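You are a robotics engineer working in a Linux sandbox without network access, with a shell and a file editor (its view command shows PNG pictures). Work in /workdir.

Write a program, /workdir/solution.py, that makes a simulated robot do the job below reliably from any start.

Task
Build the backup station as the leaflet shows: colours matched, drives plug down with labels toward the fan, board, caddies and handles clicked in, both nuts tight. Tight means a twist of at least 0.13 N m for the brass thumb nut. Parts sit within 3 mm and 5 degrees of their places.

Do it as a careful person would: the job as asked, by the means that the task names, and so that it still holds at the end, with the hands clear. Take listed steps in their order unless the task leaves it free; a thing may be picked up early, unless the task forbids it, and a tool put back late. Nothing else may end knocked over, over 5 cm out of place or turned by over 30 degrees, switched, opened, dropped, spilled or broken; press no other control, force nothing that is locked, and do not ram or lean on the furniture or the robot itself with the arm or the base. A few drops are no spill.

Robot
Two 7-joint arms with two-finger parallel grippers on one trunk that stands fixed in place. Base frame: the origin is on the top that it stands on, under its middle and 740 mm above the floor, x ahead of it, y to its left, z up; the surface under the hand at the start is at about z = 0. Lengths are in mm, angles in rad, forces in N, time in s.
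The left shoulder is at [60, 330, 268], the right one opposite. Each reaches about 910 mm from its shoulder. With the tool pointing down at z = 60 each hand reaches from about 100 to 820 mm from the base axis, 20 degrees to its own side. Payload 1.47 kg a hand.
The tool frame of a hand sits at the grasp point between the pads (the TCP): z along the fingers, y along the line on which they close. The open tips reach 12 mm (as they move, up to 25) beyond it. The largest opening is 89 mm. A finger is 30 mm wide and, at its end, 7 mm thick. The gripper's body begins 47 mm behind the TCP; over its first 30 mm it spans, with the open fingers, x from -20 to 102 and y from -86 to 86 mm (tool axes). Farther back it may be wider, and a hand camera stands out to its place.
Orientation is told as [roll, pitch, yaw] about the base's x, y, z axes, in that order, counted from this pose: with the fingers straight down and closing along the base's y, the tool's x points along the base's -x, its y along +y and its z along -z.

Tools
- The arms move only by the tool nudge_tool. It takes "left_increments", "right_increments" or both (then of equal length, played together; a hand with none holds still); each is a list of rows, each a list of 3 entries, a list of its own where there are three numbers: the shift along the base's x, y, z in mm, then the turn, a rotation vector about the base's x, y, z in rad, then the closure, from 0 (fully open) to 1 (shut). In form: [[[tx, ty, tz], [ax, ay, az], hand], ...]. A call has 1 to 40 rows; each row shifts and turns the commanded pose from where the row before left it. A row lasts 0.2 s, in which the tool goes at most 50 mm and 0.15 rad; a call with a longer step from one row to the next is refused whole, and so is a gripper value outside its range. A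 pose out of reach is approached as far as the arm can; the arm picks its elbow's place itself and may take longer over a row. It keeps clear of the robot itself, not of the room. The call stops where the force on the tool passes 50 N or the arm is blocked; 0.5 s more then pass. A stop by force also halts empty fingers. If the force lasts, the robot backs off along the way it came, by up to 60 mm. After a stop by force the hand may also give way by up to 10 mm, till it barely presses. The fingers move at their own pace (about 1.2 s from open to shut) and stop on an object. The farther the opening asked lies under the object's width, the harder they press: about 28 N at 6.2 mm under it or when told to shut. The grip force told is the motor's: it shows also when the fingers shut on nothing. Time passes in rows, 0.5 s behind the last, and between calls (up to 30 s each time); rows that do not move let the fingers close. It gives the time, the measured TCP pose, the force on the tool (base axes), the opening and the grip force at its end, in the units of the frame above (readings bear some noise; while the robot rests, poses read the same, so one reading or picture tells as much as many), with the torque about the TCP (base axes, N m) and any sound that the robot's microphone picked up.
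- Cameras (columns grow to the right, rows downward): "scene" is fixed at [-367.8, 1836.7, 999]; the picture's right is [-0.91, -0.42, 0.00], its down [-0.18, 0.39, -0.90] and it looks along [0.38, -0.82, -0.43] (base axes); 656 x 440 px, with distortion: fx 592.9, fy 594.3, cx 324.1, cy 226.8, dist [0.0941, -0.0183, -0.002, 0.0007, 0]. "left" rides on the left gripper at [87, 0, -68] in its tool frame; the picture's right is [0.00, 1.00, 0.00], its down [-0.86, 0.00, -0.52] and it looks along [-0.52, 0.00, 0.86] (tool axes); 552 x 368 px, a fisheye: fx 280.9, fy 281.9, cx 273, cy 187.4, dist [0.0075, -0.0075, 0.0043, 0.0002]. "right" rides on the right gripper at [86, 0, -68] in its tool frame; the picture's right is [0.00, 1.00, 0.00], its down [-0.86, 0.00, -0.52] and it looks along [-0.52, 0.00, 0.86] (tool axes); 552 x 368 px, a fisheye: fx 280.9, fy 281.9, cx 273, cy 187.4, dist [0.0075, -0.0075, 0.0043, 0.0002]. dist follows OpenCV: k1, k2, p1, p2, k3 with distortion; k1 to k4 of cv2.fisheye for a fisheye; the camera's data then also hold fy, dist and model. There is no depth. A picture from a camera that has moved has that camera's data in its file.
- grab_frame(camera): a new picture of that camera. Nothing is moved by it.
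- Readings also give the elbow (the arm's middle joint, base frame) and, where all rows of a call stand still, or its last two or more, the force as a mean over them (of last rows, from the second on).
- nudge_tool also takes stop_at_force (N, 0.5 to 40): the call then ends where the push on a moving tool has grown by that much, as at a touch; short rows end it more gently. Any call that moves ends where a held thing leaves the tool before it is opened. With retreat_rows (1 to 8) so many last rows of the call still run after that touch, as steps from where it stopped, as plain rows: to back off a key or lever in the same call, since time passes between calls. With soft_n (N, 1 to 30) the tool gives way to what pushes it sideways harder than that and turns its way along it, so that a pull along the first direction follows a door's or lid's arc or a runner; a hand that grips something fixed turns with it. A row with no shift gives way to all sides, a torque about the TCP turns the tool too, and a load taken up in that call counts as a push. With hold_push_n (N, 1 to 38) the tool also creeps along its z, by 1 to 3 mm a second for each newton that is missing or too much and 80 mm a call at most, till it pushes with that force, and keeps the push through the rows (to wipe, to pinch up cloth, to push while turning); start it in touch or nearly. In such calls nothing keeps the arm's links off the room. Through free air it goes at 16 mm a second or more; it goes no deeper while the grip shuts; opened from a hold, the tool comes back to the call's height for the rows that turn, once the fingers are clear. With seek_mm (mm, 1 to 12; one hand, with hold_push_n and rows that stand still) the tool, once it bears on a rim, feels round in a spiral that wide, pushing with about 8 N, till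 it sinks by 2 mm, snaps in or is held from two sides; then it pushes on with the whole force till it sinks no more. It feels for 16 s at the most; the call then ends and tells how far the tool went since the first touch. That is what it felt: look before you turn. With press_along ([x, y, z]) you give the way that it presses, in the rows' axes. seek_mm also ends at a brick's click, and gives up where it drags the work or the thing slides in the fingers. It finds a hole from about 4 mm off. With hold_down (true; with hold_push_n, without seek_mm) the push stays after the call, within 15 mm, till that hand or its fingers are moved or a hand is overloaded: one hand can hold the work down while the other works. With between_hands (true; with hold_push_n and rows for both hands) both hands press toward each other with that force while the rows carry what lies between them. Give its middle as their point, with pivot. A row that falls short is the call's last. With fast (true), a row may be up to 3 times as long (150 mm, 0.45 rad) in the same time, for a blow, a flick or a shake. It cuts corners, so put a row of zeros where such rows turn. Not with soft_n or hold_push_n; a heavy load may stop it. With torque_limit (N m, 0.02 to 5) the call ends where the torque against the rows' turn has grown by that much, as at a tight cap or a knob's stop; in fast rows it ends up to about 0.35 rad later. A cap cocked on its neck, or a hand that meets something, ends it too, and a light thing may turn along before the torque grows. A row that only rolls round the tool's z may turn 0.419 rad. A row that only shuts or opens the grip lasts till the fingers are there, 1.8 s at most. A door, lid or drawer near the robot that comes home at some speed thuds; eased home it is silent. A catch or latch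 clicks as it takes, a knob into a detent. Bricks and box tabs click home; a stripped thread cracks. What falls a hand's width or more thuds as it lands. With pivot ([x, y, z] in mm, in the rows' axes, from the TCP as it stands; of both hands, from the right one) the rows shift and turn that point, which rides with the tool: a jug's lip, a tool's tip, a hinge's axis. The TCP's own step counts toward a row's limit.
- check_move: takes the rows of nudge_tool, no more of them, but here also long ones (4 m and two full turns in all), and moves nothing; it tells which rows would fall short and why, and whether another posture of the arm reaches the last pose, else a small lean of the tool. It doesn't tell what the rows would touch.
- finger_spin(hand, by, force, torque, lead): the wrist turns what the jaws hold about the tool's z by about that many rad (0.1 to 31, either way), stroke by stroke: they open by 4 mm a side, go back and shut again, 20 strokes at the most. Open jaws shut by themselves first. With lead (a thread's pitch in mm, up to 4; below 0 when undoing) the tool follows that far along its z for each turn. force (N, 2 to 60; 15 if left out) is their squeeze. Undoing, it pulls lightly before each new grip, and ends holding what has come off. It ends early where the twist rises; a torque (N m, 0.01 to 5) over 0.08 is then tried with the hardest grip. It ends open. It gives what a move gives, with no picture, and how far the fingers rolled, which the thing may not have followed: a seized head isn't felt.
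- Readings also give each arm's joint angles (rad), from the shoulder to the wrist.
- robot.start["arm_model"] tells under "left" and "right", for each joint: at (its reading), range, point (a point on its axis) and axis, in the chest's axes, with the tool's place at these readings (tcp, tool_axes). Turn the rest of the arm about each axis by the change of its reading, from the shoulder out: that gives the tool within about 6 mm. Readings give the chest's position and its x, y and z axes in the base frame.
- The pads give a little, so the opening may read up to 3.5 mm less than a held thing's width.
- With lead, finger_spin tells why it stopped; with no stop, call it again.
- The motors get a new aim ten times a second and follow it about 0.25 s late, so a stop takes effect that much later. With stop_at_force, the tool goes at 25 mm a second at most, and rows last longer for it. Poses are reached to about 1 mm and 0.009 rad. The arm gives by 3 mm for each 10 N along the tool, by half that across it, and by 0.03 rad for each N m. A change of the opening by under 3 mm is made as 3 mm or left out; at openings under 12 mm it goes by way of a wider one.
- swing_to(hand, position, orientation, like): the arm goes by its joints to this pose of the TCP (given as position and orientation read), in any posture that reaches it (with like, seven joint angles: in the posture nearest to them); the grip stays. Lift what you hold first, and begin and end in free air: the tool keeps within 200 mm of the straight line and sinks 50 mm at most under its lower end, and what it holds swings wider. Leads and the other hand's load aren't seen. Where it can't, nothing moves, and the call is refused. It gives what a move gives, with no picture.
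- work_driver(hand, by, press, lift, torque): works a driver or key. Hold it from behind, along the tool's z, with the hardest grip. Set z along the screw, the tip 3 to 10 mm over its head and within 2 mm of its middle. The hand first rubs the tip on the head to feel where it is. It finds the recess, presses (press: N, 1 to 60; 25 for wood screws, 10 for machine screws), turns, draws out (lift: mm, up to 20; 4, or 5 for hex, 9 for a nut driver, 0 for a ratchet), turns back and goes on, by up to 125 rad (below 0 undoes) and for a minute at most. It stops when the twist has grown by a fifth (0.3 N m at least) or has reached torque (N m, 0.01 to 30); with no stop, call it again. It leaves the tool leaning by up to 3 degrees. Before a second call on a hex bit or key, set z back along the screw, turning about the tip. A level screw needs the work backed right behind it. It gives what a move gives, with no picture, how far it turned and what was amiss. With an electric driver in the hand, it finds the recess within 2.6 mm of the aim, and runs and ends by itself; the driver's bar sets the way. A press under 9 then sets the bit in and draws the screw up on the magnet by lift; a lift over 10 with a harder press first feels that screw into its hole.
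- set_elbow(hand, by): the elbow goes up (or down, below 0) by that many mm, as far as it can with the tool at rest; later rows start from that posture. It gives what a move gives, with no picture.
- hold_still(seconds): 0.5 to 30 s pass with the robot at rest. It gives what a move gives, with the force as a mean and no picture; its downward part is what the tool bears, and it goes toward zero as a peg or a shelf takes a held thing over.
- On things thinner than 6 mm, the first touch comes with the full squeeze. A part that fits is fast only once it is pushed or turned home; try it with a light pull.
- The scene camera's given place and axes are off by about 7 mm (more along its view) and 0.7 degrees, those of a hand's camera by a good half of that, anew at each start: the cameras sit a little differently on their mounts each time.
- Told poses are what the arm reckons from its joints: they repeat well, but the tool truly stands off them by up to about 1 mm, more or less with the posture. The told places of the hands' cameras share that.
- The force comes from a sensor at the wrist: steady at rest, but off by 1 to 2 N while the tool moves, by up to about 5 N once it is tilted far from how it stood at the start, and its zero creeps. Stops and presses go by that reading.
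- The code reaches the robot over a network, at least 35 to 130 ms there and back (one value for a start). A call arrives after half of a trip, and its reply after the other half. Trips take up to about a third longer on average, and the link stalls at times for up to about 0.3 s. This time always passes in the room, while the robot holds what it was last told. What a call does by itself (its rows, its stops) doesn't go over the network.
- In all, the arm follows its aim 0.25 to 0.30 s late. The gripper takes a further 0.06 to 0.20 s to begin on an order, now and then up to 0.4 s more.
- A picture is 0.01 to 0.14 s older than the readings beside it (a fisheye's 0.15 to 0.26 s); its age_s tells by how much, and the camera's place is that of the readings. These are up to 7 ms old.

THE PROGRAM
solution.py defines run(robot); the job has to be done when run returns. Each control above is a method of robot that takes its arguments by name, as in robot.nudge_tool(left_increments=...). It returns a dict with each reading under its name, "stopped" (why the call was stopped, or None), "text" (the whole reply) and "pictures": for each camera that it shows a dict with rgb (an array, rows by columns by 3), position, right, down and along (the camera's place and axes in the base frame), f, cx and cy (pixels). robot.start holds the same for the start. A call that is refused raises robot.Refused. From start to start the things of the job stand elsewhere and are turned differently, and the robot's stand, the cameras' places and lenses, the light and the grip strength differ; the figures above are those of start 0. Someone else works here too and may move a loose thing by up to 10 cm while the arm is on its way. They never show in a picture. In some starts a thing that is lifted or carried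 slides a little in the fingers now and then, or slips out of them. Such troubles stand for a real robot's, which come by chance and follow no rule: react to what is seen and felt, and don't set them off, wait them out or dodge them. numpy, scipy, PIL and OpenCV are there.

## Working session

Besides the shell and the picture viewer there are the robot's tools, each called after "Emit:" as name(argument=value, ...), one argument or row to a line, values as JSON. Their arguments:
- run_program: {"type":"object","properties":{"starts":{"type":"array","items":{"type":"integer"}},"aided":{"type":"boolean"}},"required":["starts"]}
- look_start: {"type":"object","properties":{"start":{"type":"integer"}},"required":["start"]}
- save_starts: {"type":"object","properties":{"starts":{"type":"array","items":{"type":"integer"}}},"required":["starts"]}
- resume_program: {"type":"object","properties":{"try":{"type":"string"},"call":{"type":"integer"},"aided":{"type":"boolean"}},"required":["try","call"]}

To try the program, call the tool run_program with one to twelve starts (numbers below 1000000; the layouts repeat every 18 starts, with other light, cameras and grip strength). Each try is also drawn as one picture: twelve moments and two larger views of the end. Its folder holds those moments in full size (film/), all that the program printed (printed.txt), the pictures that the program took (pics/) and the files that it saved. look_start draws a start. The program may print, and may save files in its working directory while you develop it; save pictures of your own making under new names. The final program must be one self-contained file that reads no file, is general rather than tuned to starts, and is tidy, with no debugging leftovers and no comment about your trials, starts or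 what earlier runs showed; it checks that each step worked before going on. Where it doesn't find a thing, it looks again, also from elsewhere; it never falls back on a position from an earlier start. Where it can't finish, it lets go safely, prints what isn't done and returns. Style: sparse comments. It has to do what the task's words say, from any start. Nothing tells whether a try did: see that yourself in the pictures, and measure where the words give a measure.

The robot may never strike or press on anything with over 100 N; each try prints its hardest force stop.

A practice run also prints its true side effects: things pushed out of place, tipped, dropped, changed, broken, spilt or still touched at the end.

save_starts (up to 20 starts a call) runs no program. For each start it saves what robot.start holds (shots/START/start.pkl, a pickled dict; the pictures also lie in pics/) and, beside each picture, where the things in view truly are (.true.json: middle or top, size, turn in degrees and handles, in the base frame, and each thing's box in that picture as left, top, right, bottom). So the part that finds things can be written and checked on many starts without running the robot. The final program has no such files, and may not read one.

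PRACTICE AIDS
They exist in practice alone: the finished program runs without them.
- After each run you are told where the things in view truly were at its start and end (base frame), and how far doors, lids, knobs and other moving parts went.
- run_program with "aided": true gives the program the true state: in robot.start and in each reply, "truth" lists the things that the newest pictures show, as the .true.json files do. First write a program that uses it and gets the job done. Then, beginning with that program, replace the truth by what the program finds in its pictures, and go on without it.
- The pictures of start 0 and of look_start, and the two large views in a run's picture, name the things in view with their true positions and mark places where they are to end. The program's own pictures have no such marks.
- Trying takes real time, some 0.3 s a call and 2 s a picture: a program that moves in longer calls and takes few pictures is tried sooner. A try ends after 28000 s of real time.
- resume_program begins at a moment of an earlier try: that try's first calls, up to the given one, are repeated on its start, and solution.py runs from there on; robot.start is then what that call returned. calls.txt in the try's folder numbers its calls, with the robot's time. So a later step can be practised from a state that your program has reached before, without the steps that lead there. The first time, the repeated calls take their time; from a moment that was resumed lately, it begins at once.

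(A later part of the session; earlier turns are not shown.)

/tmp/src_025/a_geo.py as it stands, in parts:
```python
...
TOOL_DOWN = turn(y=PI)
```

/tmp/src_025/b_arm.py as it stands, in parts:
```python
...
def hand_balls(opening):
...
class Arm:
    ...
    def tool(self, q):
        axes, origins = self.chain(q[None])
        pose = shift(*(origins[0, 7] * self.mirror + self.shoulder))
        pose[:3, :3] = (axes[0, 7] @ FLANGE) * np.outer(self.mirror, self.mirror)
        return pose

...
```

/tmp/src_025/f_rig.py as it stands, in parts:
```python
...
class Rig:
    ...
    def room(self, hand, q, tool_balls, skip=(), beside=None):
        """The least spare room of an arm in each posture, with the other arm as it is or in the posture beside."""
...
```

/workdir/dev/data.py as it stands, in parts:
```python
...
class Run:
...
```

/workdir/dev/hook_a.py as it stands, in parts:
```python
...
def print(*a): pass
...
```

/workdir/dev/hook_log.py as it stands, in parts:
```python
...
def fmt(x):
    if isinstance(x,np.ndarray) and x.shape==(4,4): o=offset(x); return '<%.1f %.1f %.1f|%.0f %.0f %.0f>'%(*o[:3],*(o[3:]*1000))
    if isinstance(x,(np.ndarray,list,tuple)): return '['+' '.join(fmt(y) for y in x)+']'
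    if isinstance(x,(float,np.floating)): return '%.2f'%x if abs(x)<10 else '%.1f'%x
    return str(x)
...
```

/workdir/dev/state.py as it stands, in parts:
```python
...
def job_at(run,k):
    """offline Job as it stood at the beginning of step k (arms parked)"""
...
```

```bash
cd /workdir/dev; sed -n 1,300p src/h_job.py
```

```text
# ---------------------------------------------------------------- the job

HOUSING_PARTS = ("housing", "contents", "stud 1", "stud -1")
FACES, EDGES = (-PI / 2, PI / 2), (0, PI)
LEANS = span(0.75, 0.1)
PITCH, FIRST_TURN, TIGHT = 1.0, 4.8, 0.2


class Grasp:
    """A way to hold a part: the tool's pose on it, the width between the pads, and the opening beforehand.

    One that is not direct only serves to move the part to a better place."""

    def __init__(self, yaw, tips, width, aside=0.0, frame=np.eye(4), lean=0.0, direct=True, cost=0.0, spare=15):
        corner = 15 * np.sign(lean)
        self.pose = (frame @ turn(z=yaw) @ shift(aside + corner - np.clip(45 * lean, -11, 11), 0, tips) @ turn(y=lean)
                     @ shift(-corner, 0, tip_reach(width)) @ TOOL_DOWN)
        self.width, self.opening, self.cost = width, min(width + spare, 88.9), cost
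        self.by_top = self.pose[2, 2] < -0.99
        leaves_top_free = self.pose[2, 0] < 0.5 and self.pose[2, 2] > -0.1
        self.direct = direct and (self.by_top or leaves_top_free)


class Step:
    """A part, how it is held, and its seat in the housing.

    mouth is the height at which it meets its guides; below the height lowest, the fingers would wedge."""

    def __init__(self, name, kind, hold, seat, lowest, push, mouth=RIM, keyed=False, clicks=False, looks=(CLEAR,)):
        self.name, self.kind, self.lowest, self.push = name, kind, lowest, push
        self.mouth, self.keyed, self.clicks, self.looks = mouth, keyed, clicks, looks
        self.grasps = [Grasp(yaw, *hold[1:]) for yaw in hold[0]]
        if kind.rests is RACKED:
            asides = hold[3:] or ((0,) if kind is DRIVE else (0, -16, 16))
            self.other_grasps = [Grasp(yaw, hold[1] + up, hold[2], aside, cost=2 + up / 3)
                                 for yaw, up, aside in lattice(hold[0], (0, 7), asides)]
        elif kind is NUT:
            self.other_grasps = [Grasp(yaw, *hold[1:], lean=lean, direct=False, spare=9)
                                 for yaw, lean in lattice(np.arange(32) * PI / 16, LEANS)]
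        else:
            self.other_grasps = [Grasp(yaw, *hold[1:], lean=lean, direct=False) for yaw in hold[0] for lean in LEANS]
        self.seats = [seat @ turn(z=yaw) for yaw in ([0] if keyed else hold[0] if kind is NUT else EDGES)]


def leaflet_steps():
    steps = [Step("board", BOARD, (FACES, 84, 10, 16), shift(-80.5, 0, 10), 101.5, 44, keyed=True, clicks=True),
             Step("dust filter", FILTER, (FACES, 81, 6, 16), shift(83, 0, 10), 101.5, 13),
             Step("fan", FAN, (FACES, 63, 15), shift(60, 0, 24.5), 102, 13)]
    steps += [Step(f"{colour} caddy", CADDIES[colour], (FACES, 65, 15), shift(u, 0, 10), 97 if colour == "blue" else 85, 44,
                   clicks=True) for colour, u in BAYS.items()]
    steps += [Step(f"drive in the {colour} caddy", DRIVE, (EDGES, 82, 70), shift(u, 0, 14), 104.5, 25, 102, keyed=True)
              for colour, u in BAYS.items()]
    steps += [Step(f"{colour} handle", HANDLES[colour], (FACES, 8, 15), shift(u, 0, 103), 116, 44, 114, clicks=True,
                   looks=(CLEAR, 55)) for colour, u in BAYS.items()]
    steps += [Step("lid", LID, (FACES, 27, 14, -18), shift(z=RIM) @ turn(z=PI / 2), RIM, 13, RIM + 13, looks=(230,))]
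    return steps + [Step(f"nut at the {end} end", NUT, (np.arange(8) * PI / 4, 1.5, 17.5), shift(u, 0, RIM + 25.5), RIM, 3,
                         RIM + 35, looks=(CLEAR, 40)) for end, u in (("board", -STUD), ("fan", STUD))]


def bench_grasps(kind, pose):
    """Grasps for a handle or nut that lies on its side or back: by its ends, and for a handle also across its bar."""
    frame = inv(pose) @ footprint(kind, pose)
    if kind is NUT:
        return [Grasp(yaw, 1, 17.5, -4 * np.sign(lean) or -8, frame, lean, False, spare=11) for yaw, lean in lattice(EDGES, LEANS)]
    grasps = [Grasp(yaw, 2, 2 * kind.high[1], aside, frame, cost=abs(aside) / 5) for yaw in EDGES for aside in (0, -10, 10)]
    grasps += [Grasp(yaw, 2, 2 * kind.high[1], 0, frame, lean, False) for yaw in EDGES for lean in LEANS]
    x, _, z = apply(inv(frame), [(0, 0, 15.5)])[0]
    width = 15 if abs(pose[2, 2]) > 0.7 else 7
    return grasps + [Grasp(yaw, max(z - 8, 1.5), width, 0, frame @ shift(x), lean, False) for yaw in FACES for lean in LEANS]


def fallen_grasps(step, pose):
    """Grasps for a tall part that has fallen: across its width or its thickness, from whichever side is up."""
    kind, grasps = step.kind, step.grasps + step.other_grasps
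    thick, wide, long = np.ptp(kind.shape.boxes[0, 0]), 2 * kind.high[1], kind.shape.boxes[0, 2, 1]
    for yaw, lean in lattice(EDGES, span(0.75, 0.25)):
        for deep, aside in lattice((18, 11), (0, -9, 9)):
            cost = 6 - deep / 6 + abs(aside) / 9
            grasps += [Grasp(yaw, long - deep, wide, aside, lean=lean, cost=cost),
                       Grasp(yaw, -deep, wide, aside, turn(x=PI), lean, cost=cost + 4)]
            if kind not in (BOARD, DRIVE):
                grasps += [Grasp(yaw + PI / 2, long - deep - 8, thick, 3 * aside, lean=lean, direct=False, cost=cost)]
        for side, back in lattice(FACES, (18, 37, 52, 70)):
            place, cost = shift(z=kind.high[2] - back), 8 + abs(back - 37) / 30 + 3 * abs(lean)
            grasps += [Grasp(yaw, -deep, wide, 0, place @ turn(y=side), lean, back > 30, cost + 4 / deep) for deep in (9, 5, 3, 2, 1)]
            grasps += [Grasp(yaw + PI / 2, wide / 2 - 17, thick, 0, place @ turn(x=side), lean, back > 30, cost + 9 * (kind is DRIVE))]
    return [grasp for grasp in grasps if (pose @ grasp.pose)[2, 2] < -0.55 and lowest_tip(pose @ grasp.pose, grasp.width) > 0]


class Held:
    """A part in a hand, its pose in the tool's frame, and where it came from."""

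    def __init__(self, hand, kind, grasp, seen, origin):
        self.hand, self.kind, self.width, self.origin = hand, kind, grasp.width, origin
        self.taken = inv(grasp.pose)
        # The pads centre and square the part; only its place between them stays as it was.
        self.taken = twist(offset(seen @ grasp.pose) * (1, 0, 1, 0, 1, 0)) @ self.taken
        self.pose, self.direct = self.taken, grasp.direct

    def balls(self):
        centres = apply(self.pose, cells(self.kind.low, self.kind.high, 20))
        return np.c_[centres, np.full(len(centres), 10)]

    def landing(self):
        """How the part is set on a spot of the bench."""
        kind = self.kind
        if kind is NUT and not upright(self.origin):
            # The hand changes its lean so much that a nut taken on its side drops flat.
            lean = (self.origin @ inv(self.pose))[2, 0]
            turned = TOOL_DOWN @ turn(y=0.9 if abs(lean) < 0.06 else -0.25 * np.sign(lean)) @ self.pose
        elif kind.rests is RACKED or self.origin is None:
            ways = [np.eye(4)] + [turn(x=side) for side in FACES] + [turn(y=side) for side in FACES]
            turned = min(ways, key=lambda way: (way @ inv(self.pose))[2, 2])
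        else:
            return inv(footprint(kind, self.origin)) @ self.origin
        points = apply(turned, kind.shape.points)
        return shift(*-apply(turned, [kind.middle])[0, :2], -points[:, 2].min()) @ turned


class Job:
    def __init__(self, robot):
        self.rig = Rig(robot)
        self.bench = Bench(self.rig)
        self.missed, self.last_seen, self.held, self.fell_at, self.placed_by = [], {}, None, None, None

    def seat_path(self, kind, grasp_pose, seat):
        """From beside the housing, where the part shows against the bench, to its seat."""
        home, across = self.bench.housing @ seat, self.bench.housing[:3, 1]
        over, aside = shift(z=CLEAR + 5 - home[2, 3]) @ home @ grasp_pose, 125 if kind is LID else 0 if kind is NUT else 90
        path = [shift(*(-aside * np.sign(across[0]) * across)) @ over, over, home @ grasp_pose]
        return path + [path[-1] @ turn(z=roll) for roll in (FIRST_TURN / 2, FIRST_TURN) if kind is NUT]

    def best_seat(self, step, hand, grasp_pose, width):
        costs = [self.rig.plan(hand, self.seat_path(step.kind, grasp_pose, seat), width, HOUSING_PARTS)[0] for seat in step.seats]
        return min(costs), step.seats[np.argmin(costs)]

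    def onward_cost(self, step, hand, grasp):
        """The cost of bringing a part so taken to its seat, by the other hand unless it is held by its top."""
        if grasp.by_top:
            return self.best_seat(step, hand, grasp.pose, grasp.width)[0]
        return min(self.best_seat(step, other_hand(hand), way.pose, way.width)[0] for way in step.grasps)

    def choose(self, step, pose, views=()):
        """The easiest hand and grasp for a part, if there is any."""
        if self.fell_at is not None:
            grasps = fallen_grasps(step, pose)
        else:
            grasps = step.grasps + step.other_grasps if upright(pose) else bench_grasps(step.kind, pose)
        ranked = [(grasp.cost + 6 * (1 + (pose @ grasp.pose)[2, 2]) + 12 * (not grasp.direct), grasp) for grasp in grasps]
        least, choice = np.inf, None
        for base, grasp in sorted(ranked, key=lambda option: option[0]):
            if base + 1 > least:
                break
            tool = pose @ grasp.pose
            leeway = self.rig.leeway(tool, grasp.opening)
            if self.fell_at is not None and self.rig.leeway(tool, max(grasp.width - 8, 0)) < 0:
                continue
            base += max(3 - leeway / 2, 0) if leeway > 0 else np.inf
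            base += sum(4 + 4 * (apart(tool, old)[0] < 5) for old in self.missed if abs(tool[:3, 1] @ old[:3, 1]) > 0.95)
            if base < least and step.kind.high[2] < 30:
                base += 150 * crowding(views, tool, grasp.opening)
            for hand in HANDS * bool(base + 1 < least):
                hover = above(tool, grasp.opening, step.looks[0])
                cost = base + self.rig.plan(hand, [hover, tool], grasp.opening, ["table"])[0]
                cost += np.minimum(apart(hover, above(self.rig.tool(hand), grasp.opening, step.looks[0])), (100, 1)) @ (0.003, 0.3)
                if cost < least and grasp.direct:
                    cost += self.onward_cost(step, hand, grasp)
                if cost < least:
                    least, choice = cost, (hand, grasp)
        note("  choice", least, choice and (choice[0], choice[1].direct, choice[1].cost))  #D
        return choice

    def confirm(self, step, pose):
        """Brings a hand over a part; gives the choice of grasp, and the pose that the hand's camera shows, if any."""
        rig, kind, views = self.rig, step.kind, []
        for _ in range(5):
            choice, informed = self.choose(step, pose, views), bool(views)
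            if not choice:
                break
            hand, grasp = choice
            if not views and (step.keyed or kind.shape is HANDLE_SHAPE and upright(pose)):
                views, pose = self.bench.both_faces(kind, pose, hand)
                continue
            rig.rise(hand)
            rig.grip(hand, grasp.opening)
            rig.reach(hand, [above(pose @ grasp.pose, grasp.opening, step.looks[0]), pose @ grasp.pose], ["table"])
            for tips in step.looks:
                if tips < step.looks[0]:
                    rig.go(hand, above(pose @ grasp.pose, grasp.opening, tips))
                views.append(rig.look(hand))
                found, there = examine(views, kind, pose)
                if not there:
                    return choice, None
                found = min((found @ turn(z=yaw) for yaw in EDGES), key=lambda way: apart(pose, way)[1])
                change, pose = apart(pose, found), found
                crowded = kind.high[2] < 30 and crowding(views, pose @ grasp.pose, grasp.opening) > 0.015
                if change[0] > 6 or change[1] > 0.15 or crowded and not informed:
                    break
            else:
                return choice, pose
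        return choice, None

    def approach(self, step):
        bench, kind = self.bench, step.kind
        for sweep in range(3):
            if sweep:
                bench.survey(sweep)
            for old in self.last_seen.pop(kind, []) + bench.candidates(kind, bench.views)[:3]:
                choice, pose = self.confirm(step, old)
                if choice and pose is None:
                    for moved in bench.look_round(kind, old, choice[0]):
                        choice, pose = self.confirm(step, moved)
                if pose is not None:
                    self.last_seen[kind] = [pose]
                    bench.emptied += [old, pose]
                    return choice, pose
        raise Trouble("it was not found within reach")

    def approach_fallen(self, step):
        rig = self.rig
        pose = self.bench.seek_fallen(step.kind, self.fell_at)
        lasting, rig.obstacles = rig.obstacles, {**rig.obstacles, **dict(enumerate(self.bench.neighbours((0.5, -0.5, 0))))}
        choice, rig.obstacles = self.choose(step, pose), lasting
        if not choice:
            raise Trouble("it fell where the hands cannot get at it")
        hand, grasp = choice
        rig.grip(hand, grasp.opening)
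        rig.reach(hand, [above(pose @ grasp.pose, grasp.opening), pose @ grasp.pose], ["table"])
        rig.look(hand)  #D
        return choice, pose

    def take(self, hand, kind, grasp, pose, origin):
        if abs(self.rig.grip(hand, 0) - grasp.width) > 3.5:
            note("  missed", self.rig.opening(hand))  #D
            self.rig.grip(hand, grasp.opening)
            raise Trouble("the fingers missed it")
        self.held = Held(hand, kind, grasp, inv(self.rig.tool(hand)) @ pose, origin)
        self.rig.load[hand] = self.held.balls()
        note("  taken", self.rig.last["t"], self.rig.opening(hand), self.held.taken @ grasp.pose)  #D

    def let_go(self, held, spare):
        self.rig.grip(held.hand, self.rig.opening(held.hand) + spare)
        self.rig.load[held.hand] = np.zeros((0, 4))
        if held is self.held:
            self.held = None

    def fetch(self, step):
        rig, kind, fallen = self.rig, step.kind, self.fell_at is not None
        (hand, grasp), pose = self.approach_fallen(step) if fallen else self.approach(step)
        target = pose @ grasp.pose
        top = apply(pose, lattice(*zip(kind.low, kind.high)))[:, 2].max()
        self.missed.append(target)
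        rig.go(hand, above(target, grasp.opening, top + 8))
        rig.go(hand, target, 4, stop_at_force=5)
        rig.trim(hand, target)
        self.take(hand, kind, grasp, pose, pose)
        self.missed, self.fell_at = [], None
        if kind.rests is RACKED:
            if not fallen:
                self.bench.add_rack(footprint(kind, pose))
            rig.go(hand, rig.tool(hand) @ shift(z=-25), 6)
        elif not grasp.direct:
            rig.go(hand, above(rig.tool(hand), grasp.width))
        rig.rise(hand)

    def left_at(self, kind, pose):
        if kind.rests is RACKED:
            self.fell_at = footprint(kind, pose) @ RACKED[0]
        else:
            self.last_seen[kind] = [footprint(kind, pose) if kind is NUT else pose]

    def can_put(self, pose):
        rig, hand, target = self.rig, self.held.hand, pose @ inv(self.held.pose)
        return (rig.leeway(target, self.held.width + 10) > 0
                and rig.plan(hand, [shift(z=CLEAR) @ target, target], skip=["table"])[0] < np.inf)

    def put_down(self, pose):
        """Sets the held part on the bench or in its rack."""
        rig, held, hand = self.rig, self.held, self.held.hand
        target = pose @ inv(held.pose)
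        rig.reach(hand, [shift(z=CLEAR) @ target, target], ["table"])
        rig.go(hand, shift(z=35) @ target)
        rig.zero(hand)
        rig.sink(hand, 38, 3, 3)
        if rig.height(hand) > target[2, 3] + 12:
            raise Trouble("something is in the way where it was to be put down")
        self.left_at(held.kind, pose)
        self.let_go(held, 12)
        rig.rise(hand)

    def relocate(self, step):
        """Moves the held part to a free place from which it can be taken in a better way."""
        held = self.held
        landing, tall = held.landing(), held.kind.rests is RACKED
        for spot in self.bench.free_spots(held.kind, other_hand(held.hand)):
            if self.can_put(spot @ landing):
                choice = None if tall else self.choose(step, spot if held.kind is NUT else spot @ landing)
                if tall or choice and choice[1].direct:
                    note("  relocate", spot, (held.origin @ inv(held.pose))[2, 0], (landing @ inv(held.pose))[2, 0], landing[2, 2])  #D
                    return self.put_down(spot @ landing)
```

```bash
cd /workdir/dev; sed -n 300,600p src/h_job.py
```

```text
                    return self.put_down(spot @ landing)
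        raise Trouble("there is no free place to turn it round")

    def hand_over(self, step):
        """Passes a part that was picked up lying to the other hand, which takes it by its top."""
        rig, held, options = self.rig, self.held, []
        giver, taker = held.hand, other_hand(held.hand)
        toward = np.sign(rig.arms[taker].shoulder[1]) * PI / 2
        for yaw, flip in lattice((-0.5, 0, 0.5), EDGES + FACES):
            offer = shift(320, 0, 270) @ turn(z=toward + yaw) @ turn(y=PI / 4 * (1 + max(held.pose[2, 2], 0)))
            pose, down = offer @ turn(z=flip), offer[:3, 0]
            if (flip in EDGES) if held.pose[2, 2] > 0.95 else (pose @ inv(held.pose))[:3, 2] @ down > 0.2:
                cost = rig.plan(giver, [pose @ inv(held.pose)])[0]
                for grasp in step.grasps:
                    path = [pose @ grasp.pose @ shift(z=-80), pose @ grasp.pose]
                    options.append((cost + rig.plan(taker, path, grasp.opening, [giver])[0], pose, grasp, path))
        _, pose, grasp, path = min(options, key=lambda option: option[0])
        rig.rise(taker)
        rig.reach(giver, [pose @ inv(held.pose)])
        rig.grip(taker, grasp.opening)
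        rig.reach(taker, path, skip=[giver])
        expected, views = rig.tool(giver) @ held.pose, []
        for back in (35, 0):
            views.append(rig.look(taker))
            steps = lattice(span(6, 1), span(3, 1), span(6, 2), [0], [0], [0])
            pose, share = locate(views, held.kind.shape, expected, steps, (1.5, 1.5, 1.5, 0.008, 0.03, 0.008), 3)
            note("  offered", share, inv(expected) @ pose)  #D
            rig.go(taker, pose @ grasp.pose @ shift(z=-back), 12, **({} if back else {"stop_at_force": 6}))
        self.take(taker, held.kind, grasp, pose, None)
        self.let_go(held, 20)
        rig.go(taker, rig.tool(taker) @ shift(z=-80))

    def foot(self):
        return (self.rig.tool(self.held.hand) @ self.held.pose)[2, 3]

    def feed(self, part, depth):
        """Lowers the held part from a pose until its foot is at a depth, feeling for the way in."""
        rig, held, hand = self.rig, self.held, self.held.hand
        length = held.pose[2, 3] - PADS[2, 3]
        tall = length > 50
        offsets = lattice(span(3.4, 1.7), span(12.5, 2.5) if tall else span(3.4, 1.7))
        doubt = norm(offsets * (1.6 if tall else 1.1, 1))
        for _ in range(11):
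            aside, doubt[doubt.argmin()] = offsets[doubt.argmin()], np.inf
            # A foot that is far off has swung there about the pads.
            lean = tall * (aside - np.clip(aside, -1.7, 1.7)) / length
            goal = part @ shift(*aside) @ turn(lean[1], -lean[0]) @ inv(held.pose)
            rig.go(hand, goal, 10)
            rig.trim(hand, goal, held.pose[:3, 3])
            rig.zero(hand)
            if rig.lower(hand, self.foot() - depth, 1.5, (3, 6, 9)):
                return
            corner = rig.lever(hand, rig.tool(hand) @ held.pose)[1]
            note("  stuck", aside, self.foot(), corner)  #D
            if tall and abs(corner) > 20:
                doubt += 3 * ((offsets[:, 1] - aside[1]) * corner >= 0)
            rig.bear(hand, 0)
            rig.go(hand, shift(z=4) @ rig.tool(hand), 10)
            part = shift(z=self.foot() - part[2, 3]) @ part
        raise Trouble("it does not go in")

    def line_up(self, step):
        """Carries the held part to just above its seat, and gives the seat's pose as seen on the way."""
        rig, held, hand, kind = self.rig, self.held, self.held.hand, self.held.kind
        seat = self.best_seat(step, hand, inv(held.pose), held.width)[1]
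        rig.reach(hand, self.seat_path(kind, inv(held.pose), seat), skip=HOUSING_PARTS)
        views = []
        for height in (None, CLEAR, step.mouth + 14):
            if height:
                rig.go(hand, shift(z=height - seat[2, 3]) @ self.bench.housing @ seat @ inv(held.pose), 12)
            views.append(rig.look(hand))
            kept, slid = (pose_in_hand(views, kind, guess) for guess in (held.taken, slide_in_hand(views, kind, held.taken)))
            held.pose, share = slid if slid[1] > kept[1] + 0.03 else kept
            note("  in hand", share, inv(PADS) @ held.pose @ inv(held.taken) @ PADS)  #D
            if kind is DRIVE and not height and face_match(views[-1], kind, rig.tool(hand) @ held.pose) < -0.05:
                held.pose = held.taken = held.taken @ turn(z=PI)
                raise Trouble("its label is on the other side")
            if height and kind is not LID:
                self.bench.follow_housing(views[-1], [(kind.shape, rig.tool(hand) @ held.pose)])
        return self.bench.housing @ seat

    def insert(self, step):
        rig, held, hand = self.rig, self.held, self.held.hand
        home = self.line_up(step)
        floor, mouth = home[2, 3], home[2, 3] + step.mouth - step.seats[0][2, 3]
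        if held.kind is NUT:
            self.start_thread(home)
            self.let_go(held, 6)
            self.placed_by = hand
            return
        self.feed(shift(z=mouth + 10 - floor) @ home, max(mouth - 12, self.foot() - rig.tips(hand) + step.lowest))
        note("  fed", inv(home) @ rig.tool(hand) @ held.pose)  #D
        rest = min(rig.tips(hand) - step.lowest, self.foot() - floor - 1)
        rig.lower(hand, rest, 5 if rest > 20 else 2, (6, 9, 13))
        note("  down", inv(home) @ rig.tool(hand) @ held.pose, rig.force(hand))  #D
        if norm(rig.force(hand)) > 2:
            rig.bear(hand, 0)
        if self.foot() > floor + max(0.55 * (mouth - floor), 9):
            raise Trouble("it jams on the way in")
        self.let_go(held, 4)
        self.placed_by = hand
        rig.go(hand, shift(z=25) @ rig.tool(hand), 5, stop_at_force=4)
        rig.rise(hand)

    def start_thread(self, home):
        """Sets the held nut on its stud and turns it, until a light pull shows that the thread has caught."""
        rig, held, hand = self.rig, self.held, self.held.hand
        goal = shift(z=13) @ home @ inv(held.pose)
        for _ in range(3):
            rig.go(hand, goal, 10)
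            rig.trim(hand, goal, held.pose[:3, 3])
            rig.zero(hand)
            rig.sink(hand, 8, 1, 2)
            note("  touch", inv(home) @ rig.tool(hand) @ held.pose)  #D
            rig.nudge(hand, [np.zeros(6)] * 2, hold_push_n=5, seek_mm=4)
            note("  seek", inv(home) @ rig.tool(hand) @ held.pose, rig.force(hand))  #D
            rig.bear(hand, 4)
            note("  centred", inv(home) @ rig.tool(hand) @ held.pose, rig.force(hand))  #D
            roll = np.r_[0, 0, 0, rig.tool(hand)[:3, 2] * FIRST_TURN / 16]
            rig.nudge(hand, [roll - (0, 0, PITCH * FIRST_TURN / 32 / PI, 0, 0, 0)] * 16, torque_limit=0.12)
            note("  rolled", inv(home) @ rig.tool(hand) @ held.pose, rig.force(hand), rig.joints(hand))  #D
            rig.bear(hand, -4)
            note("  pulled", inv(home) @ rig.tool(hand) @ held.pose, rig.force(hand))  #D
            if rig.force(hand)[2] < -2:
                rig.bear(hand, 0)
                return
            rig.go(hand, shift(z=4) @ rig.tool(hand))
            rig.nudge(hand, [-roll] * 16)
        raise Trouble("its thread does not catch")

    def tighten(self, step, hand):
        rig = self.rig
        if rig.tips(hand) > step.mouth:
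            grasp = Grasp(0, 5, 17.5)
            seat = self.best_seat(step, hand, grasp.pose, grasp.opening)[1]
            path = self.seat_path(NUT, grasp.pose, seat)
            rig.grip(hand, grasp.opening)
            rig.reach(hand, path, skip=HOUSING_PARTS)
            rig.go(hand, path[2], 4, stop_at_force=5)
        for _ in range(5):
            stopped = rig.call("finger_spin", hand=hand, by=25, lead=PITCH, torque=TIGHT) or ""
            note("  spin", rig.tips(hand) - step.seats[0][2, 3], rig.force(hand), rig.opening(hand), stopped)  #D
            if stopped:
                break
        rig.grip(hand, 30)
        rig.rise(hand)
        if "torque" not in stopped:
            raise Trouble("it did not come tight")

    def press_home(self, step, hand):
        """Presses on a part with shut fingers and checks by touch that it stands at its right height."""
        rig, kind = self.rig, step.kind
        home = self.bench.housing @ step.seats[0]
        top = home[2, 3] + (79.5 if kind.shape is CADDY_SHAPE else kind.high[2])
        tools = [home @ turn(z=yaw) @ TOOL_DOWN for yaw in (FACES if kind is FAN else EDGES)]
        paths = [[above(tool, 0), above(tool, 0, top)] for tool in tools]
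        path = min(paths, key=lambda path: rig.plan(hand, path, 0, HOUSING_PARTS)[0])
        rig.grip(hand, 0)
        rig.reach(hand, path, skip=HOUSING_PARTS)
        rig.zero(hand)
        if not rig.sink(hand, rig.tips(hand) - top - 6, 5, 3):
            rig.sink(hand, 12, 1.5, 3)
        note("  touch", rig.tips(hand) - top)  #D
        for push in (13, 25, 35, 44):
            if push <= step.push and (push < 30 or rig.tips(hand) < top + 5) and "snap" not in rig.heard:
                rig.press(hand, push, top - 4)
                note("  push", push, rig.force(hand), rig.tips(hand) - top)  #D
        rig.bear(hand, 3)
        proud = rig.tips(hand) - top
        note("  proud", proud, rig.force(hand), rig.heard)  #D
        rig.rise(hand)
        rig.look(hand)  #D
        if abs(proud) > 3 or step.clicks and "snap" not in rig.heard:
            raise Trouble("it does not go home")

    def recover(self):
        """Brings the hands back into free air after a trouble, and notes where a part was lost."""
        rig, held = self.rig, self.held
        rig.call("hold_still", seconds=1.5)
        if held and abs(rig.opening(held.hand) - held.width) > 3.5:
            pose = rig.tool(held.hand) @ held.pose
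            note("  lost", rig.last["t"], rig.opening(held.hand), pose)  #D
            self.let_go(held, 6)
            if (abs((inv(self.bench.housing) @ pose)[:3, 3]) < (END, 20, RIM + 40)).all():
                self.placed_by = held.hand
            else:
                self.left_at(held.kind, footprint(held.kind, pose) @ held.kind.rests[0])
        for hand in HANDS:
            if not self.held or self.held.hand != hand:
                rig.load[hand] = np.zeros((0, 4))
            rig.rise(hand, pace=8)
            rig.look(hand)  #D

    def install(self, step):
        for _ in range(4):
            if not (self.held or self.placed_by):
                self.fetch(step)
            if self.held and not self.held.direct:
                self.relocate(step)
        if self.held:
            if self.held.pose[2, 2] > -0.7:
                self.hand_over(step)
            self.rig.heard = ""
            self.insert(step)
        elif not self.placed_by:
            raise Trouble("it cannot be taken in a way that leads to its seat")
        if step.kind is NUT:
            self.tighten(step, self.placed_by)
        self.press_home(step, self.placed_by)
        self.last_seen.pop(step.kind, None)
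        self.bench.fill_housing(max(self.bench.filled, step.seats[0][2, 3] + step.kind.high[2]))

    def set_aside(self, step):
        if not self.held:
            self.fetch(step)
        self.relocate(step)

    def free_nuts(self, step):
        """Moves a nut that the closed housing would put out of reach while the housing is still low."""
        for pose in self.bench.candidates(NUT, self.bench.views)[:2]:
            self.bench.fill_housing(CLOSED.boxes[..., 2, 1].max())
            choices = [self.choose(step, self.bench.housing @ shift(y=doubt) @ inv(self.bench.housing) @ pose) for doubt in (-3, 3)]
            self.bench.fill_housing(0)
            if not all(choices) and self.choose(step, pose):
                self.last_seen[NUT] = [pose]
                return self.persist(self.set_aside, step)

    def persist(self, action, step):
        note("==", step.name, action.__name__ * (action != self.install))  #D
        self.missed, self.placed_by, self.rig.refused = [], None, []
        for _ in range(6):
            try:
                return action(step)
            except Trouble as trouble:
                print(f"{step.name}: {trouble}; trying again")
                note("  TROUBLE", str(trouble)[:200])  #D
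                self.recover()
        action(step)

    def prepare(self, steps):
        self.bench.find_housing()
        for hand in HANDS:
            self.bench.calibrate(hand)
        self.bench.map_racks()
        self.free_nuts(steps[-1])

    def withdraw(self):
        """Sets down what is still held and brings both hands clear."""
        for _ in range(3):
            try:
                self.recover()
                if self.held:
                    self.put_back()
                for hand in HANDS:
                    self.rig.park(hand)
                return
            except Trouble as trouble:
                print(f"withdrawing: {trouble}")

    def put_back(self):
        held = self.held
        poses = [spot @ held.landing() for spot in self.bench.free_spots(held.kind, other_hand(held.hand))]
        pose = next((pose for pose in poses + [held.origin] if pose is not None and self.can_put(pose)), None)
        if pose is None:
            raise Trouble("there is no free place to put the part down")
        self.put_down(pose)


def run(robot):
    job, steps = Job(robot), leaflet_steps()
    try:
        job.prepare(steps)
        while steps:
            job.persist(job.install, steps[0])
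            print(f"{steps.pop(0).name}: done")
    except Trouble as trouble:
        print(f"Stopped because {trouble}. Not done: {', '.join(step.name for step in steps)}.")
    job.withdraw()
```

```bash
cd /workdir; ls runs/025_start108 | head -30; ls runs/025_start108 | wc -l; grep -n "c68[0-9] \|c67[0-9] " runs/025_start108/log.txt | cut -c1-330 | head -40; cat dev/state.py; cat dev/hook_a.py dev/hook_log.py
```

```text
calls.txt
film
film.png
log.txt
pics
printed.txt
solution.py
state0.pkl
state1.pkl
state10.pkl
state11.pkl
state12.pkl
state13.pkl
state14.pkl
state15.pkl
state16.pkl
state17.pkl
state2.pkl
state3.pkl
state4.pkl
state5.pkl
state6.pkl
state7.pkl
state8.pkl
state9.pkl
views.pkl
26
276: 980 c684 p108     ! swing_to {'stopped': ' the arm was blocked (forearm on something outside)', 'hardest press of base, trunk or arm so far': '58 N', 'stopped (right hand)': 'the arm was blocked (forearm on something outside); the commanded pose is now the measured one'}
277: 980 c684 p108   TROUBLE stopped (right hand): the arm was blocked (forearm on something outside); the commanded pose is now the measured one
278: 982 c685 p108     ! hold_still {'hardest press of base, trunk or arm so far': '58 N'}
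279: 983 c686 p108     ! hold_still {'hardest press of base, trunk or arm so far': '58 N'}
280: 984 c688 p109     ! hold_still {'hardest press of base, trunk or arm so far': '58 N'}
281: 984 c689 p110   candidates [[0.36 [362.8 136.2]]]
282: 984 c689 p110   choice 1.07 [left True 0.00]
from data import *
class Bot: pass
def job_at(run,k):
    """offline Job as it stood at the beginning of step k (arms parked)"""
    d=glob.glob('/workdir/runs/'+run)[0]; job=Job.__new__(Job); job.rig=r=Rig.__new__(Rig); job.bench=b=Bench.__new__(Bench)
    rd,vs,b.housing,b.emptied,c=pickle.load(open(d+'/state%d.pkl'%k,'rb'))[:5]; r.__dict__.update(rd)
    r.arms={h:Arm(rd['start'],h) for h in HANDS}; b.rig=r; job.held=None; job.missed=[]; b.shape=CLOSED if k>15 else HOUSING; b.views=[]; b.standing=[]; b.racks=[]; job.fell_at=None; job.last_seen={}; b.filled=141.5 if k>15 else 122 if k else 0; r.dice=np.random.default_rng(0)
    for x in vs: v=View.__new__(View); v.__dict__.update(x); v.rgb=v.rgb.astype(np.float32); v.free=v.free.astype(np.float32); v.hsv=cv2.cvtColor(v.rgb,cv2.COLOR_RGB2HSV); b.views.append(v)
    if len(pickle.load(open(d+'/state%d.pkl'%k,'rb')))>5: job=load_state(d+'/state%d.pkl'%k)[0]; r=job.rig
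    r.last={}
    for h in HANDS: setq(r,h,r.parking[h]); r.last[h+'_opening']=30
    return job
def setq(r,h,q):
    T=r.arms[h].tool(np.array(q,float)); r.last[h+'_joint angles']=q; r.last[h+'_position']=T[:3,3]; r.last[h+'_orientation']=Rotation.from_matrix((T@TOOL_DOWN)[:3,:3]).as_euler('xyz')
exec(open('hook_log.py').read().split('def note')[0])
sol.note=lambda *a:print(*map(fmt,a))
def why(r,tool,opening,skip=('table','things')):
    b=hand_balls(opening); c=apply(tool,b[:,:3]); o={}
    for k in r.obstacles:
        if k not in skip:
            g=r.gaps(c,b[:,3],[x for x in r.obstacles if x!=k])
            if g.min()<3: o[k]=(round(g.min(),1),b[g.argmin()].round())
    return o
exec(open('hook_a.py').read().split('def run')[0])
KINDS=[BOARD,FILTER,FAN,DRIVE,*CADDIES.values(),*HANDLES.values(),LID,NUT]
def save_state(job,k):
    b=job.bench; vs=[dict(v.__dict__,rgb=v.rgb.astype(np.float16),free=v.free>0,hsv=0,masks={}) for v in b.views]
    more=dict(standing=[(KINDS.index(a),p) for a,p in b.standing],racks=b.racks,filled=b.filled,bare=b.bare.astype(np.float32),last_seen={KINDS.index(a):p for a,p in job.last_seen.items()})
    pickle.dump(({k:v for k,v in job.rig.__dict__.items() if k not in ('robot','arms','last')},vs,b.housing,b.emptied,LOG['c'],more),open('state%d.pkl'%k,'wb'))
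def load_state(f):
    job=Job.__new__(Job); job.rig=r=Rig.__new__(Rig); job.bench=b=Bench.__new__(Bench)
    rd,vs,b.housing,b.emptied,c,more=pickle.load(open(f,'rb')); r.__dict__.update(rd)
    r.arms={h:Arm(rd['start'],h) for h in HANDS}; b.rig=r; job.held=job.fell_at=job.placed_by=None; job.missed=[]; b.views=[]
    b.standing=[(KINDS[a],p) for a,p in more['standing']]; b.racks=more['racks']; b.bare=more['bare']; b.fill_housing(more['filled']); job.last_seen={KINDS[a]:p for a,p in more['last_seen'].items()}
    for x in vs: v=View.__new__(View); v.__dict__.update(x); v.rgb=v.rgb.astype(np.float32); v.free=v.free.astype(np.float32); v.hsv=cv2.cvtColor(v.rgb,cv2.COLOR_RGB2HSV); b.views.append(v)
    return job,c
def run(robot):
    k0,k1=0,99; S=leaflet_steps()
    if RESUME:
        d,k0,k1=RESUME; job,LOG['c']=load_state('/workdir/runs/'+d+'/state%d.pkl'%k0); job.rig.robot=robot; job.rig.last=robot.start
    else:
        job=Job(robot); job.rig.start={k:robot.start[k] for k in ('arm_model','chest position')}
    LOG['extra']=lambda:(job.bench.housing,job.held and (job.held.taken,job.held.pose))
    try:
        if not RESUME: job.prepare(S)
        for k,s in list(enumerate(S))[k0:k1+1]:
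            save_state(job,k); job.persist(job.install,s)
        note('ALL DONE')
    except Exception: note('FAILED',traceback.format_exc()[-700:])
    try: job.withdraw()
    except Exception: note('FAILED',traceback.format_exc()[-700:])
def print(*a): pass
RESUME=None
import pickle, os, re, json, traceback
LOG={'n':0,'rig':None}
def fmt(x):
    if isinstance(x,np.ndarray) and x.shape==(4,4): o=offset(x); return '<%.1f %.1f %.1f|%.0f %.0f %.0f>'%(*o[:3],*(o[3:]*1000))
    if isinstance(x,(np.ndarray,list,tuple)): return '['+' '.join(fmt(y) for y in x)+']'
    if isinstance(x,(float,np.floating)): return '%.2f'%x if abs(x)<10 else '%.1f'%x
    return str(x)
def note(*a):
    r=LOG['rig']; s='%4.0f c%d p%d '%(r.last['t'] if r else 0,LOG.get('c',0),LOG['n']-1)+' '.join(fmt(x) for x in a)
    open('log.txt','a').write(s+'\n')
def record(rig,hand,picture):
    p=dict(picture); p['rgb']=cv2.imencode('.png',np.asarray(p['rgb'],np.uint8))[1]
    with open('views.pkl','ab') as f: pickle.dump((hand,p,rig.tool(hand),rig.mount[hand],rig.opening(hand),LOG.get('extra',lambda:None)()),f)
    LOG['n']+=1; LOG['c']=LOG.get('c',0)+1
def trace(rig,name,a):
    LOG['rig']=rig; LOG['c']=LOG.get('c',0)+1; l=rig.last
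    x={k:v for k,v in l.items() if not k.startswith(('left_','right_','chest')) and k not in('t','text','truth','pictures','arm_model','stops so far','head pan, tilt') and 'allow' not in k and 'in row' not in k and 'hardest' not in k and v}
    if 'stopped' in x: x['stopped']=x['stopped'].split('):')[-1].split(';')[0][:70]
    if 'as much as' in x.get('stopped',''): del x['stopped']
    if x: note('    !',name,x)
```

```bash
cd /workdir; sed -n 676,690p runs/025_start108/calls.txt | cut -c1-500; cat dev/data.py | head -70; ls shots | head -30
```

```text
676 961.1 s swing_to
677 962.1 s hold_still
678 962.1 s grab_frame
679 965.0 s swing_to
680 968.9 s swing_to
681 969.9 s hold_still
682 969.9 s grab_frame
683 975.5 s swing_to
684 980.4 s swing_to
685 982.4 s hold_still
686 983.4 s hold_still
687 983.5 s grab_frame
688 984.5 s hold_still
689 984.6 s grab_frame
690 989.6 s nudge_tool
import lib,pickle,time,json,glob
from lib import save,grid,up
from sol import *
import sol
STARTS=[0,3,7,9,12,13,16,17]
def truth(i):
    o={}
    for c in ('scene','left','right'):
        t=json.load(open(f'/workdir/shots/{i%18}/pics/000_{c}.true.json'))
        for x in (t if isinstance(t,list) else t['things']): o[x['name'],tuple(x['centre'])]=x
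    return list(o.values())
def tpose(x,z=0): return shift(*x['centre'][:2],z)@turn(z=np.radians(x['yaw']))
def get(i,n): return [x for x in truth(i) if x['name']==n]
def load(i,cal=True):
    S=pickle.load(open(f'/workdir/runs/007_start{i}/shots.pkl','rb')); M={}; H=tpose(get(i,'backup station housing')[0]); info={}
    def mk(s,m):
        v=View(s[2],s[1],reading_pose(s[3],s[1]),m,s[3][s[1]+'_opening']); v.tag=s[0]; v.hand=s[1]; return v
    for s in S[:2]:
        h=s[1]; M[h]=mount_from_fingers(mk(s,inv(reading_pose(s[3],h))@picture_pose(s[2])))
        vs=[mk(x,M[h]) for x in S if x[:2]==('cal',h)]
        if vs and cal: m,hh,sh=mount_from_housing(vs,H); info[h]=(M[h],m,hh,sh,H); M[h]=m
    return [mk(s,M[s[1]]) for s in S],info
def img(v,g=0.75): return (255*np.clip(v.rgb if hasattr(v,'rgb') else v,0,1)**g).astype(np.uint8)
def draw(v,items,k=3,crop=True,pad=15,size=None,g=0.6,box=None):
    im=up(img(v,g),k); al=[]
    for n,it in enumerate(items):
        uv=(it[0].visible(v,*it[1:])[1]+.5)*k-.5; al.append(uv)
        for u in uv.round().astype(int): im[u[1]:u[1]+2,u[0]:u[0]+2]=[(255,0,255),(0,255,255),(255,128,0)][n%3]
    if box is not None: im=im[box[1]*k:box[3]*k,box[0]*k:box[2]*k]
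    elif crop and len(al[0]):
        al=al[0] if crop==1 else np.vstack(al); a=np.maximum(al.min(0)-pad*k,0).astype(int); b=(al.max(0)+pad*k).astype(int); im=im[a[1]:b[1],a[0]:b[0]]
    if size: f=size/max(im.shape); im=cv2.resize(im,None,fx=f,fy=f,interpolation=cv2.INTER_AREA)
    return np.ascontiguousarray(im)
def mv(m): return np.r_[m[:3,3],lib.logm(m[:3,:3]@lib.CAMR.T)*1000]
def off(p): return (offset(p)*[1,1,1,1e3,1e3,1e3]).round(1)
PAL=dict(table=(0,70,70),dark=(60,0,60),white=(255,255,255),wood=(160,90,20),red=(255,0,0),yellow=(255,255,0),green=(0,255,0),blue=(60,60,255))
def classes(v):
    o=np.full(v.rgb.shape,120,np.uint8)*(v.free[...,None]>0)
    for k,c in PAL.items(): o[v.mask(k)>0]=c
    return o.astype(np.uint8)
def load8(run='008_start0',i=0):
    M={h:x[1] for h,x in load(i)[1].items()}; V=[]
    for f in sorted(glob.glob(f'/workdir/runs/{run}/shot???.pkl')):
        s=pickle.load(open(f,'rb')); v=View(s[2],s[1],reading_pose(s[3],s[1]),M[s[1]],s[3][s[1]+'_opening']); v.tag=s[0]; v.hand=s[1]; v.last=s[3]; v.truth=s[4]; V.append(v)
    return V
def plane(v,pose,axes,r0,r1,res=0.2,g=0.55,gridstep=10):
    a=np.arange(*r0,res); b=np.arange(*r1,res)[::-1]; P=np.zeros((len(b),len(a),3)); P[...,axes[0]]=a[None]; P[...,axes[1]]=b[:,None]
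    im=img(lookup(v.rgb,v.project(apply(pose,P)),cv2.INTER_CUBIC),g)
    for k in np.nonzero(abs((a+res/2)%gridstep)<res*.99)[0]: im[::4,k]=[255,0,255] if abs(a[k])>1 else [255,255,0]
    for k in np.nonzero(abs((b+res/2)%gridstep)<res*.99)[0]: im[k,::4]=[255,0,255] if abs(b[k])>1 else [255,255,0]
    return im
class Run:
    def __init__(s,run):
        s.raw=[]; f=open(glob.glob(f'/workdir/runs/{run}')[0]+'/views.pkl','rb')
        while 1:
            try: s.raw.append(pickle.load(f))
            except EOFError: break
    def __getitem__(s,k):
        h,p,T,M,o,x=s.raw[k]; p=dict(p); p['rgb']=cv2.imdecode(p['rgb'],1); v=View(p,h,T,M,o); v.extra=x; return v
import re
def inhand(run):
    """(step name, [view numbers]) of in-hand looks"""
    out=[]
    for l in open(glob.glob(f'/workdir/runs/{run}')[0]+'/log.txt'):
        if ' == ' in l: out.append((l.split('== ')[1].strip(),[]))
        if ' in hand ' in l: out[-1][1].append(int(re.search(r' p(\d+) ',l)[1]))
    return [o for o in out if o[1]]
STEPS={s.name:s for s in leaflet_steps()}
def hcat(ims):
    h=max(i.shape[0] for i in ims); return np.hstack([np.pad(i,((0,h-i.shape[0]),(0,2),(0,0))) for i in ims])
0
1
10
11
12
13
14
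15
16
17
2
3
4
5
6
7
8
9
```

```bash
cd /workdir/dev; ls ../runs/025_start108/film; cat > t1.py <<'E'
from state import *
job=job_at('025_start108',12); r=job.rig
for k,(p,h) in r.obstacles.items(): print(k,fmt(p),fmt(h))
R=Run('025_start108')
for k in range(98,111): print(k,R.raw[k][0],fmt(R.raw[k][2]@TOOL_DOWN))
j2=job_at('025_start108',13); print(len(r.visited['right']),len(j2.rig.visited['right']))
for q in j2.rig.visited['right'][len(r.visited['right']):]: print(fmt(q),fmt(r.arms['right'].tool(q)[:3,3]),r.room('right',q[None],hand_balls(88)))
E
./py t1.py
```

```text
00_0s.png
01_56s.png
02_130s.png
03_206s.png
04_317s.png
05_486s.png
06_665s.png
07_915s.png
08_1127s.png
09_1388s.png
10_1622s.png
11_2048s.png
table <0.0 0.0 -251.0|0 0 0> [2000.0 2000.0 249.0]
things <525.0 -50.0 62.5|0 0 0> [375.0 1050.0 62.5]
mast <-102.5 0.0 600.0|0 0 0> [147.5 45.0 600.0]
side wall <-86.3 -781.3 950.0|-0 -0 -1681> [300.0 2000.0 1050.0]
front wall <1064.4 -122.9 950.0|0 0 -115> [300.0 2000.0 1050.0]
housing <457.9 -15.7 50.0|-0 -0 -1719> [112.0 45.0 50.0]
contents <457.9 -15.7 61.0|-0 -0 -1719> [86.0 39.0 61.0]
stud -1 <473.2 86.7 117.5|-0 -0 -1719> [4.00 4.00 17.5]
stud 1 <442.6 -118.0 117.5|-0 -0 -1719> [4.00 4.00 17.5]
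leaflet <694.9 -52.7 57.2|33 523 -122> [87.0 221.0 214.0]
rack 0 <381.4 -409.9 13.0|0 0 1620> [26.0 53.0 13.0]
rack 1 <383.1 -445.5 13.0|0 0 1614> [26.0 53.0 13.0]
rack 2 <488.2 156.4 13.0|0 0 1508> [26.0 53.0 13.0]
rack 3 <498.9 319.5 13.0|0 0 1555> [26.0 53.0 13.0]
rack 4 <492.6 242.5 13.0|0 0 1510> [26.0 53.0 13.0]
rack 5 <495.4 280.3 13.0|0 0 1503> [26.0 53.0 13.0]
rack 6 <377.0 -322.1 13.0|0 0 1621> [26.0 53.0 13.0]
rack 7 <372.9 -232.9 13.0|0 0 1611> [26.0 53.0 13.0]
rack 8 <379.1 -367.0 13.0|0 0 1611> [26.0 53.0 13.0]
rack 9 <375.0 -277.3 13.0|0 0 1614> [26.0 53.0 13.0]
rack 10 <381.7 -410.9 13.0|0 0 -1523> [26.0 53.0 13.0]
rack 11 <383.2 -446.4 13.0|0 0 1618> [26.0 53.0 13.0]
rack 12 <486.5 158.2 13.0|0 0 1502> [26.0 53.0 13.0]
rack 13 <377.3 -322.8 13.0|0 0 1620> [26.0 53.0 13.0]
rack 14 <374.0 -231.8 13.0|0 0 1619> [26.0 53.0 13.0]
rack 15 <379.9 -367.4 13.0|0 0 1616> [26.0 53.0 13.0]
rack 16 <375.5 -278.0 13.0|0 0 1618> [26.0 53.0 13.0]
rack 17 <496.7 318.8 13.0|-0 -0 -1634> [26.0 53.0 13.0]
rack 18 <492.4 241.6 13.0|0 0 1501> [26.0 53.0 13.0]
rack 19 <489.1 204.3 13.0|-0 -0 -1644> [26.0 53.0 13.0]
rack 20 <494.8 279.2 13.0|0 0 1502> [26.0 53.0 13.0]
98 left <400.2 33.9 329.8|472 3 -3105>
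99 left <230.2 33.6 330.2|472 3 -3105>
100 left <229.8 241.6 329.9|-469 3 3106>
101 left <400.2 242.1 329.9|473 -3 -3106>
102 left <620.3 241.7 330.2|-627 -3 3077>
103 left <620.4 449.2 330.3|618 2 -3078>
104 left <400.3 449.4 330.3|-469 3 3105>
105 left <230.7 450.1 330.0|-472 3 3104>
106 right <619.6 -174.2 330.2|625 3 -3078>
107 right <400.0 -174.4 330.2|-472 -3 3105>
108 right <230.0 -134.2 330.2|468 0 -3105>
109 left <230.7 449.9 330.0|-472 3 3104>
110 right <424.0 -218.7 361.0|-514 -1079 1061>
39 62
[-0.15 -0.39 0.17 2.07 0.01 1.27 0.03] [468.5 -317.2 369.6] [20.92]
[0.31 0.06 0.00 1.82 -0.15 0.89 0.38] [620.0 -174.2 330.0] [43.41]
[-0.06 -0.65 0.43 2.36 0.18 1.11 0.27] [400.0 -174.2 330.0] [32.63]
[0.62 0.10 0.00 2.08 0.00 0.96 -0.80] [452.6 -48.9 174.3] [36.83]
[1.66 -0.41 -0.35 2.15 2.70 -1.33 -1.71] [230.0 -134.2 330.0] [9.99]
[-1.75 0.35 2.96 1.90 2.80 -1.48 -1.91] [229.9 -134.2 400.0] [18.38]
[0.31 0.06 0.00 1.82 -0.15 0.89 0.38] [620.0 -174.2 330.0] [43.41]
[-0.06 -0.65 0.43 2.36 0.18 1.11 0.27] [400.0 -174.2 330.0] [32.63]
[0.62 0.10 0.00 2.08 0.00 0.96 -0.80] [452.6 -48.9 174.3] [36.83]
[1.66 -0.41 -0.35 2.15 2.70 -1.33 -1.71] [230.0 -134.2 330.0] [9.99]
[-1.75 0.35 2.96 1.90 2.80 -1.48 -1.91] [229.9 -134.2 400.0] [18.38]
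[-0.49 -1.35 0.00 2.66 0.14 1.56 -0.48] [230.0 -382.3 330.0] [42.09]
[-0.31 -0.71 0.09 2.45 0.14 1.12 -0.28] [400.0 -382.3 330.0] [43.96]
[-1.49 -0.09 1.34 1.91 0.18 0.86 -0.22] [620.0 -382.3 330.0] [31.76]
[-0.18 -0.38 0.41 2.18 0.10 1.01 0.18] [490.0 -215.8 330.0] [38.58]
[-0.08 -1.01 0.35 2.46 0.28 1.55 0.13] [270.0 -215.8 330.0] [25.83]
[-0.27 -1.01 0.00 2.51 0.03 1.54 -0.27] [270.0 -382.3 330.0] [45.73]
[-0.36 -0.40 0.19 2.22 0.15 1.02 -0.24] [490.0 -382.3 330.0] [34.93]
[0.99 0.35 0.00 1.78 0.00 1.01 -0.88] [366.2 136.9 162.1] [24.62]
[1.00 0.36 0.00 1.77 -0.00 1.01 2.28] [362.9 140.5 162.1] [24.62]
[0.18 -0.28 0.31 2.30 0.92 1.29 1.19] [320.3 -0.55 284.4] [28.62]
[-0.21 -0.70 0.17 2.32 0.29 1.57 0.11] [329.8 -273.5 337.4] [33.01]
[-0.24 -0.83 0.06 2.32 0.04 1.64 -0.20] [290.1 -363.0 360.0] [35.89]
```

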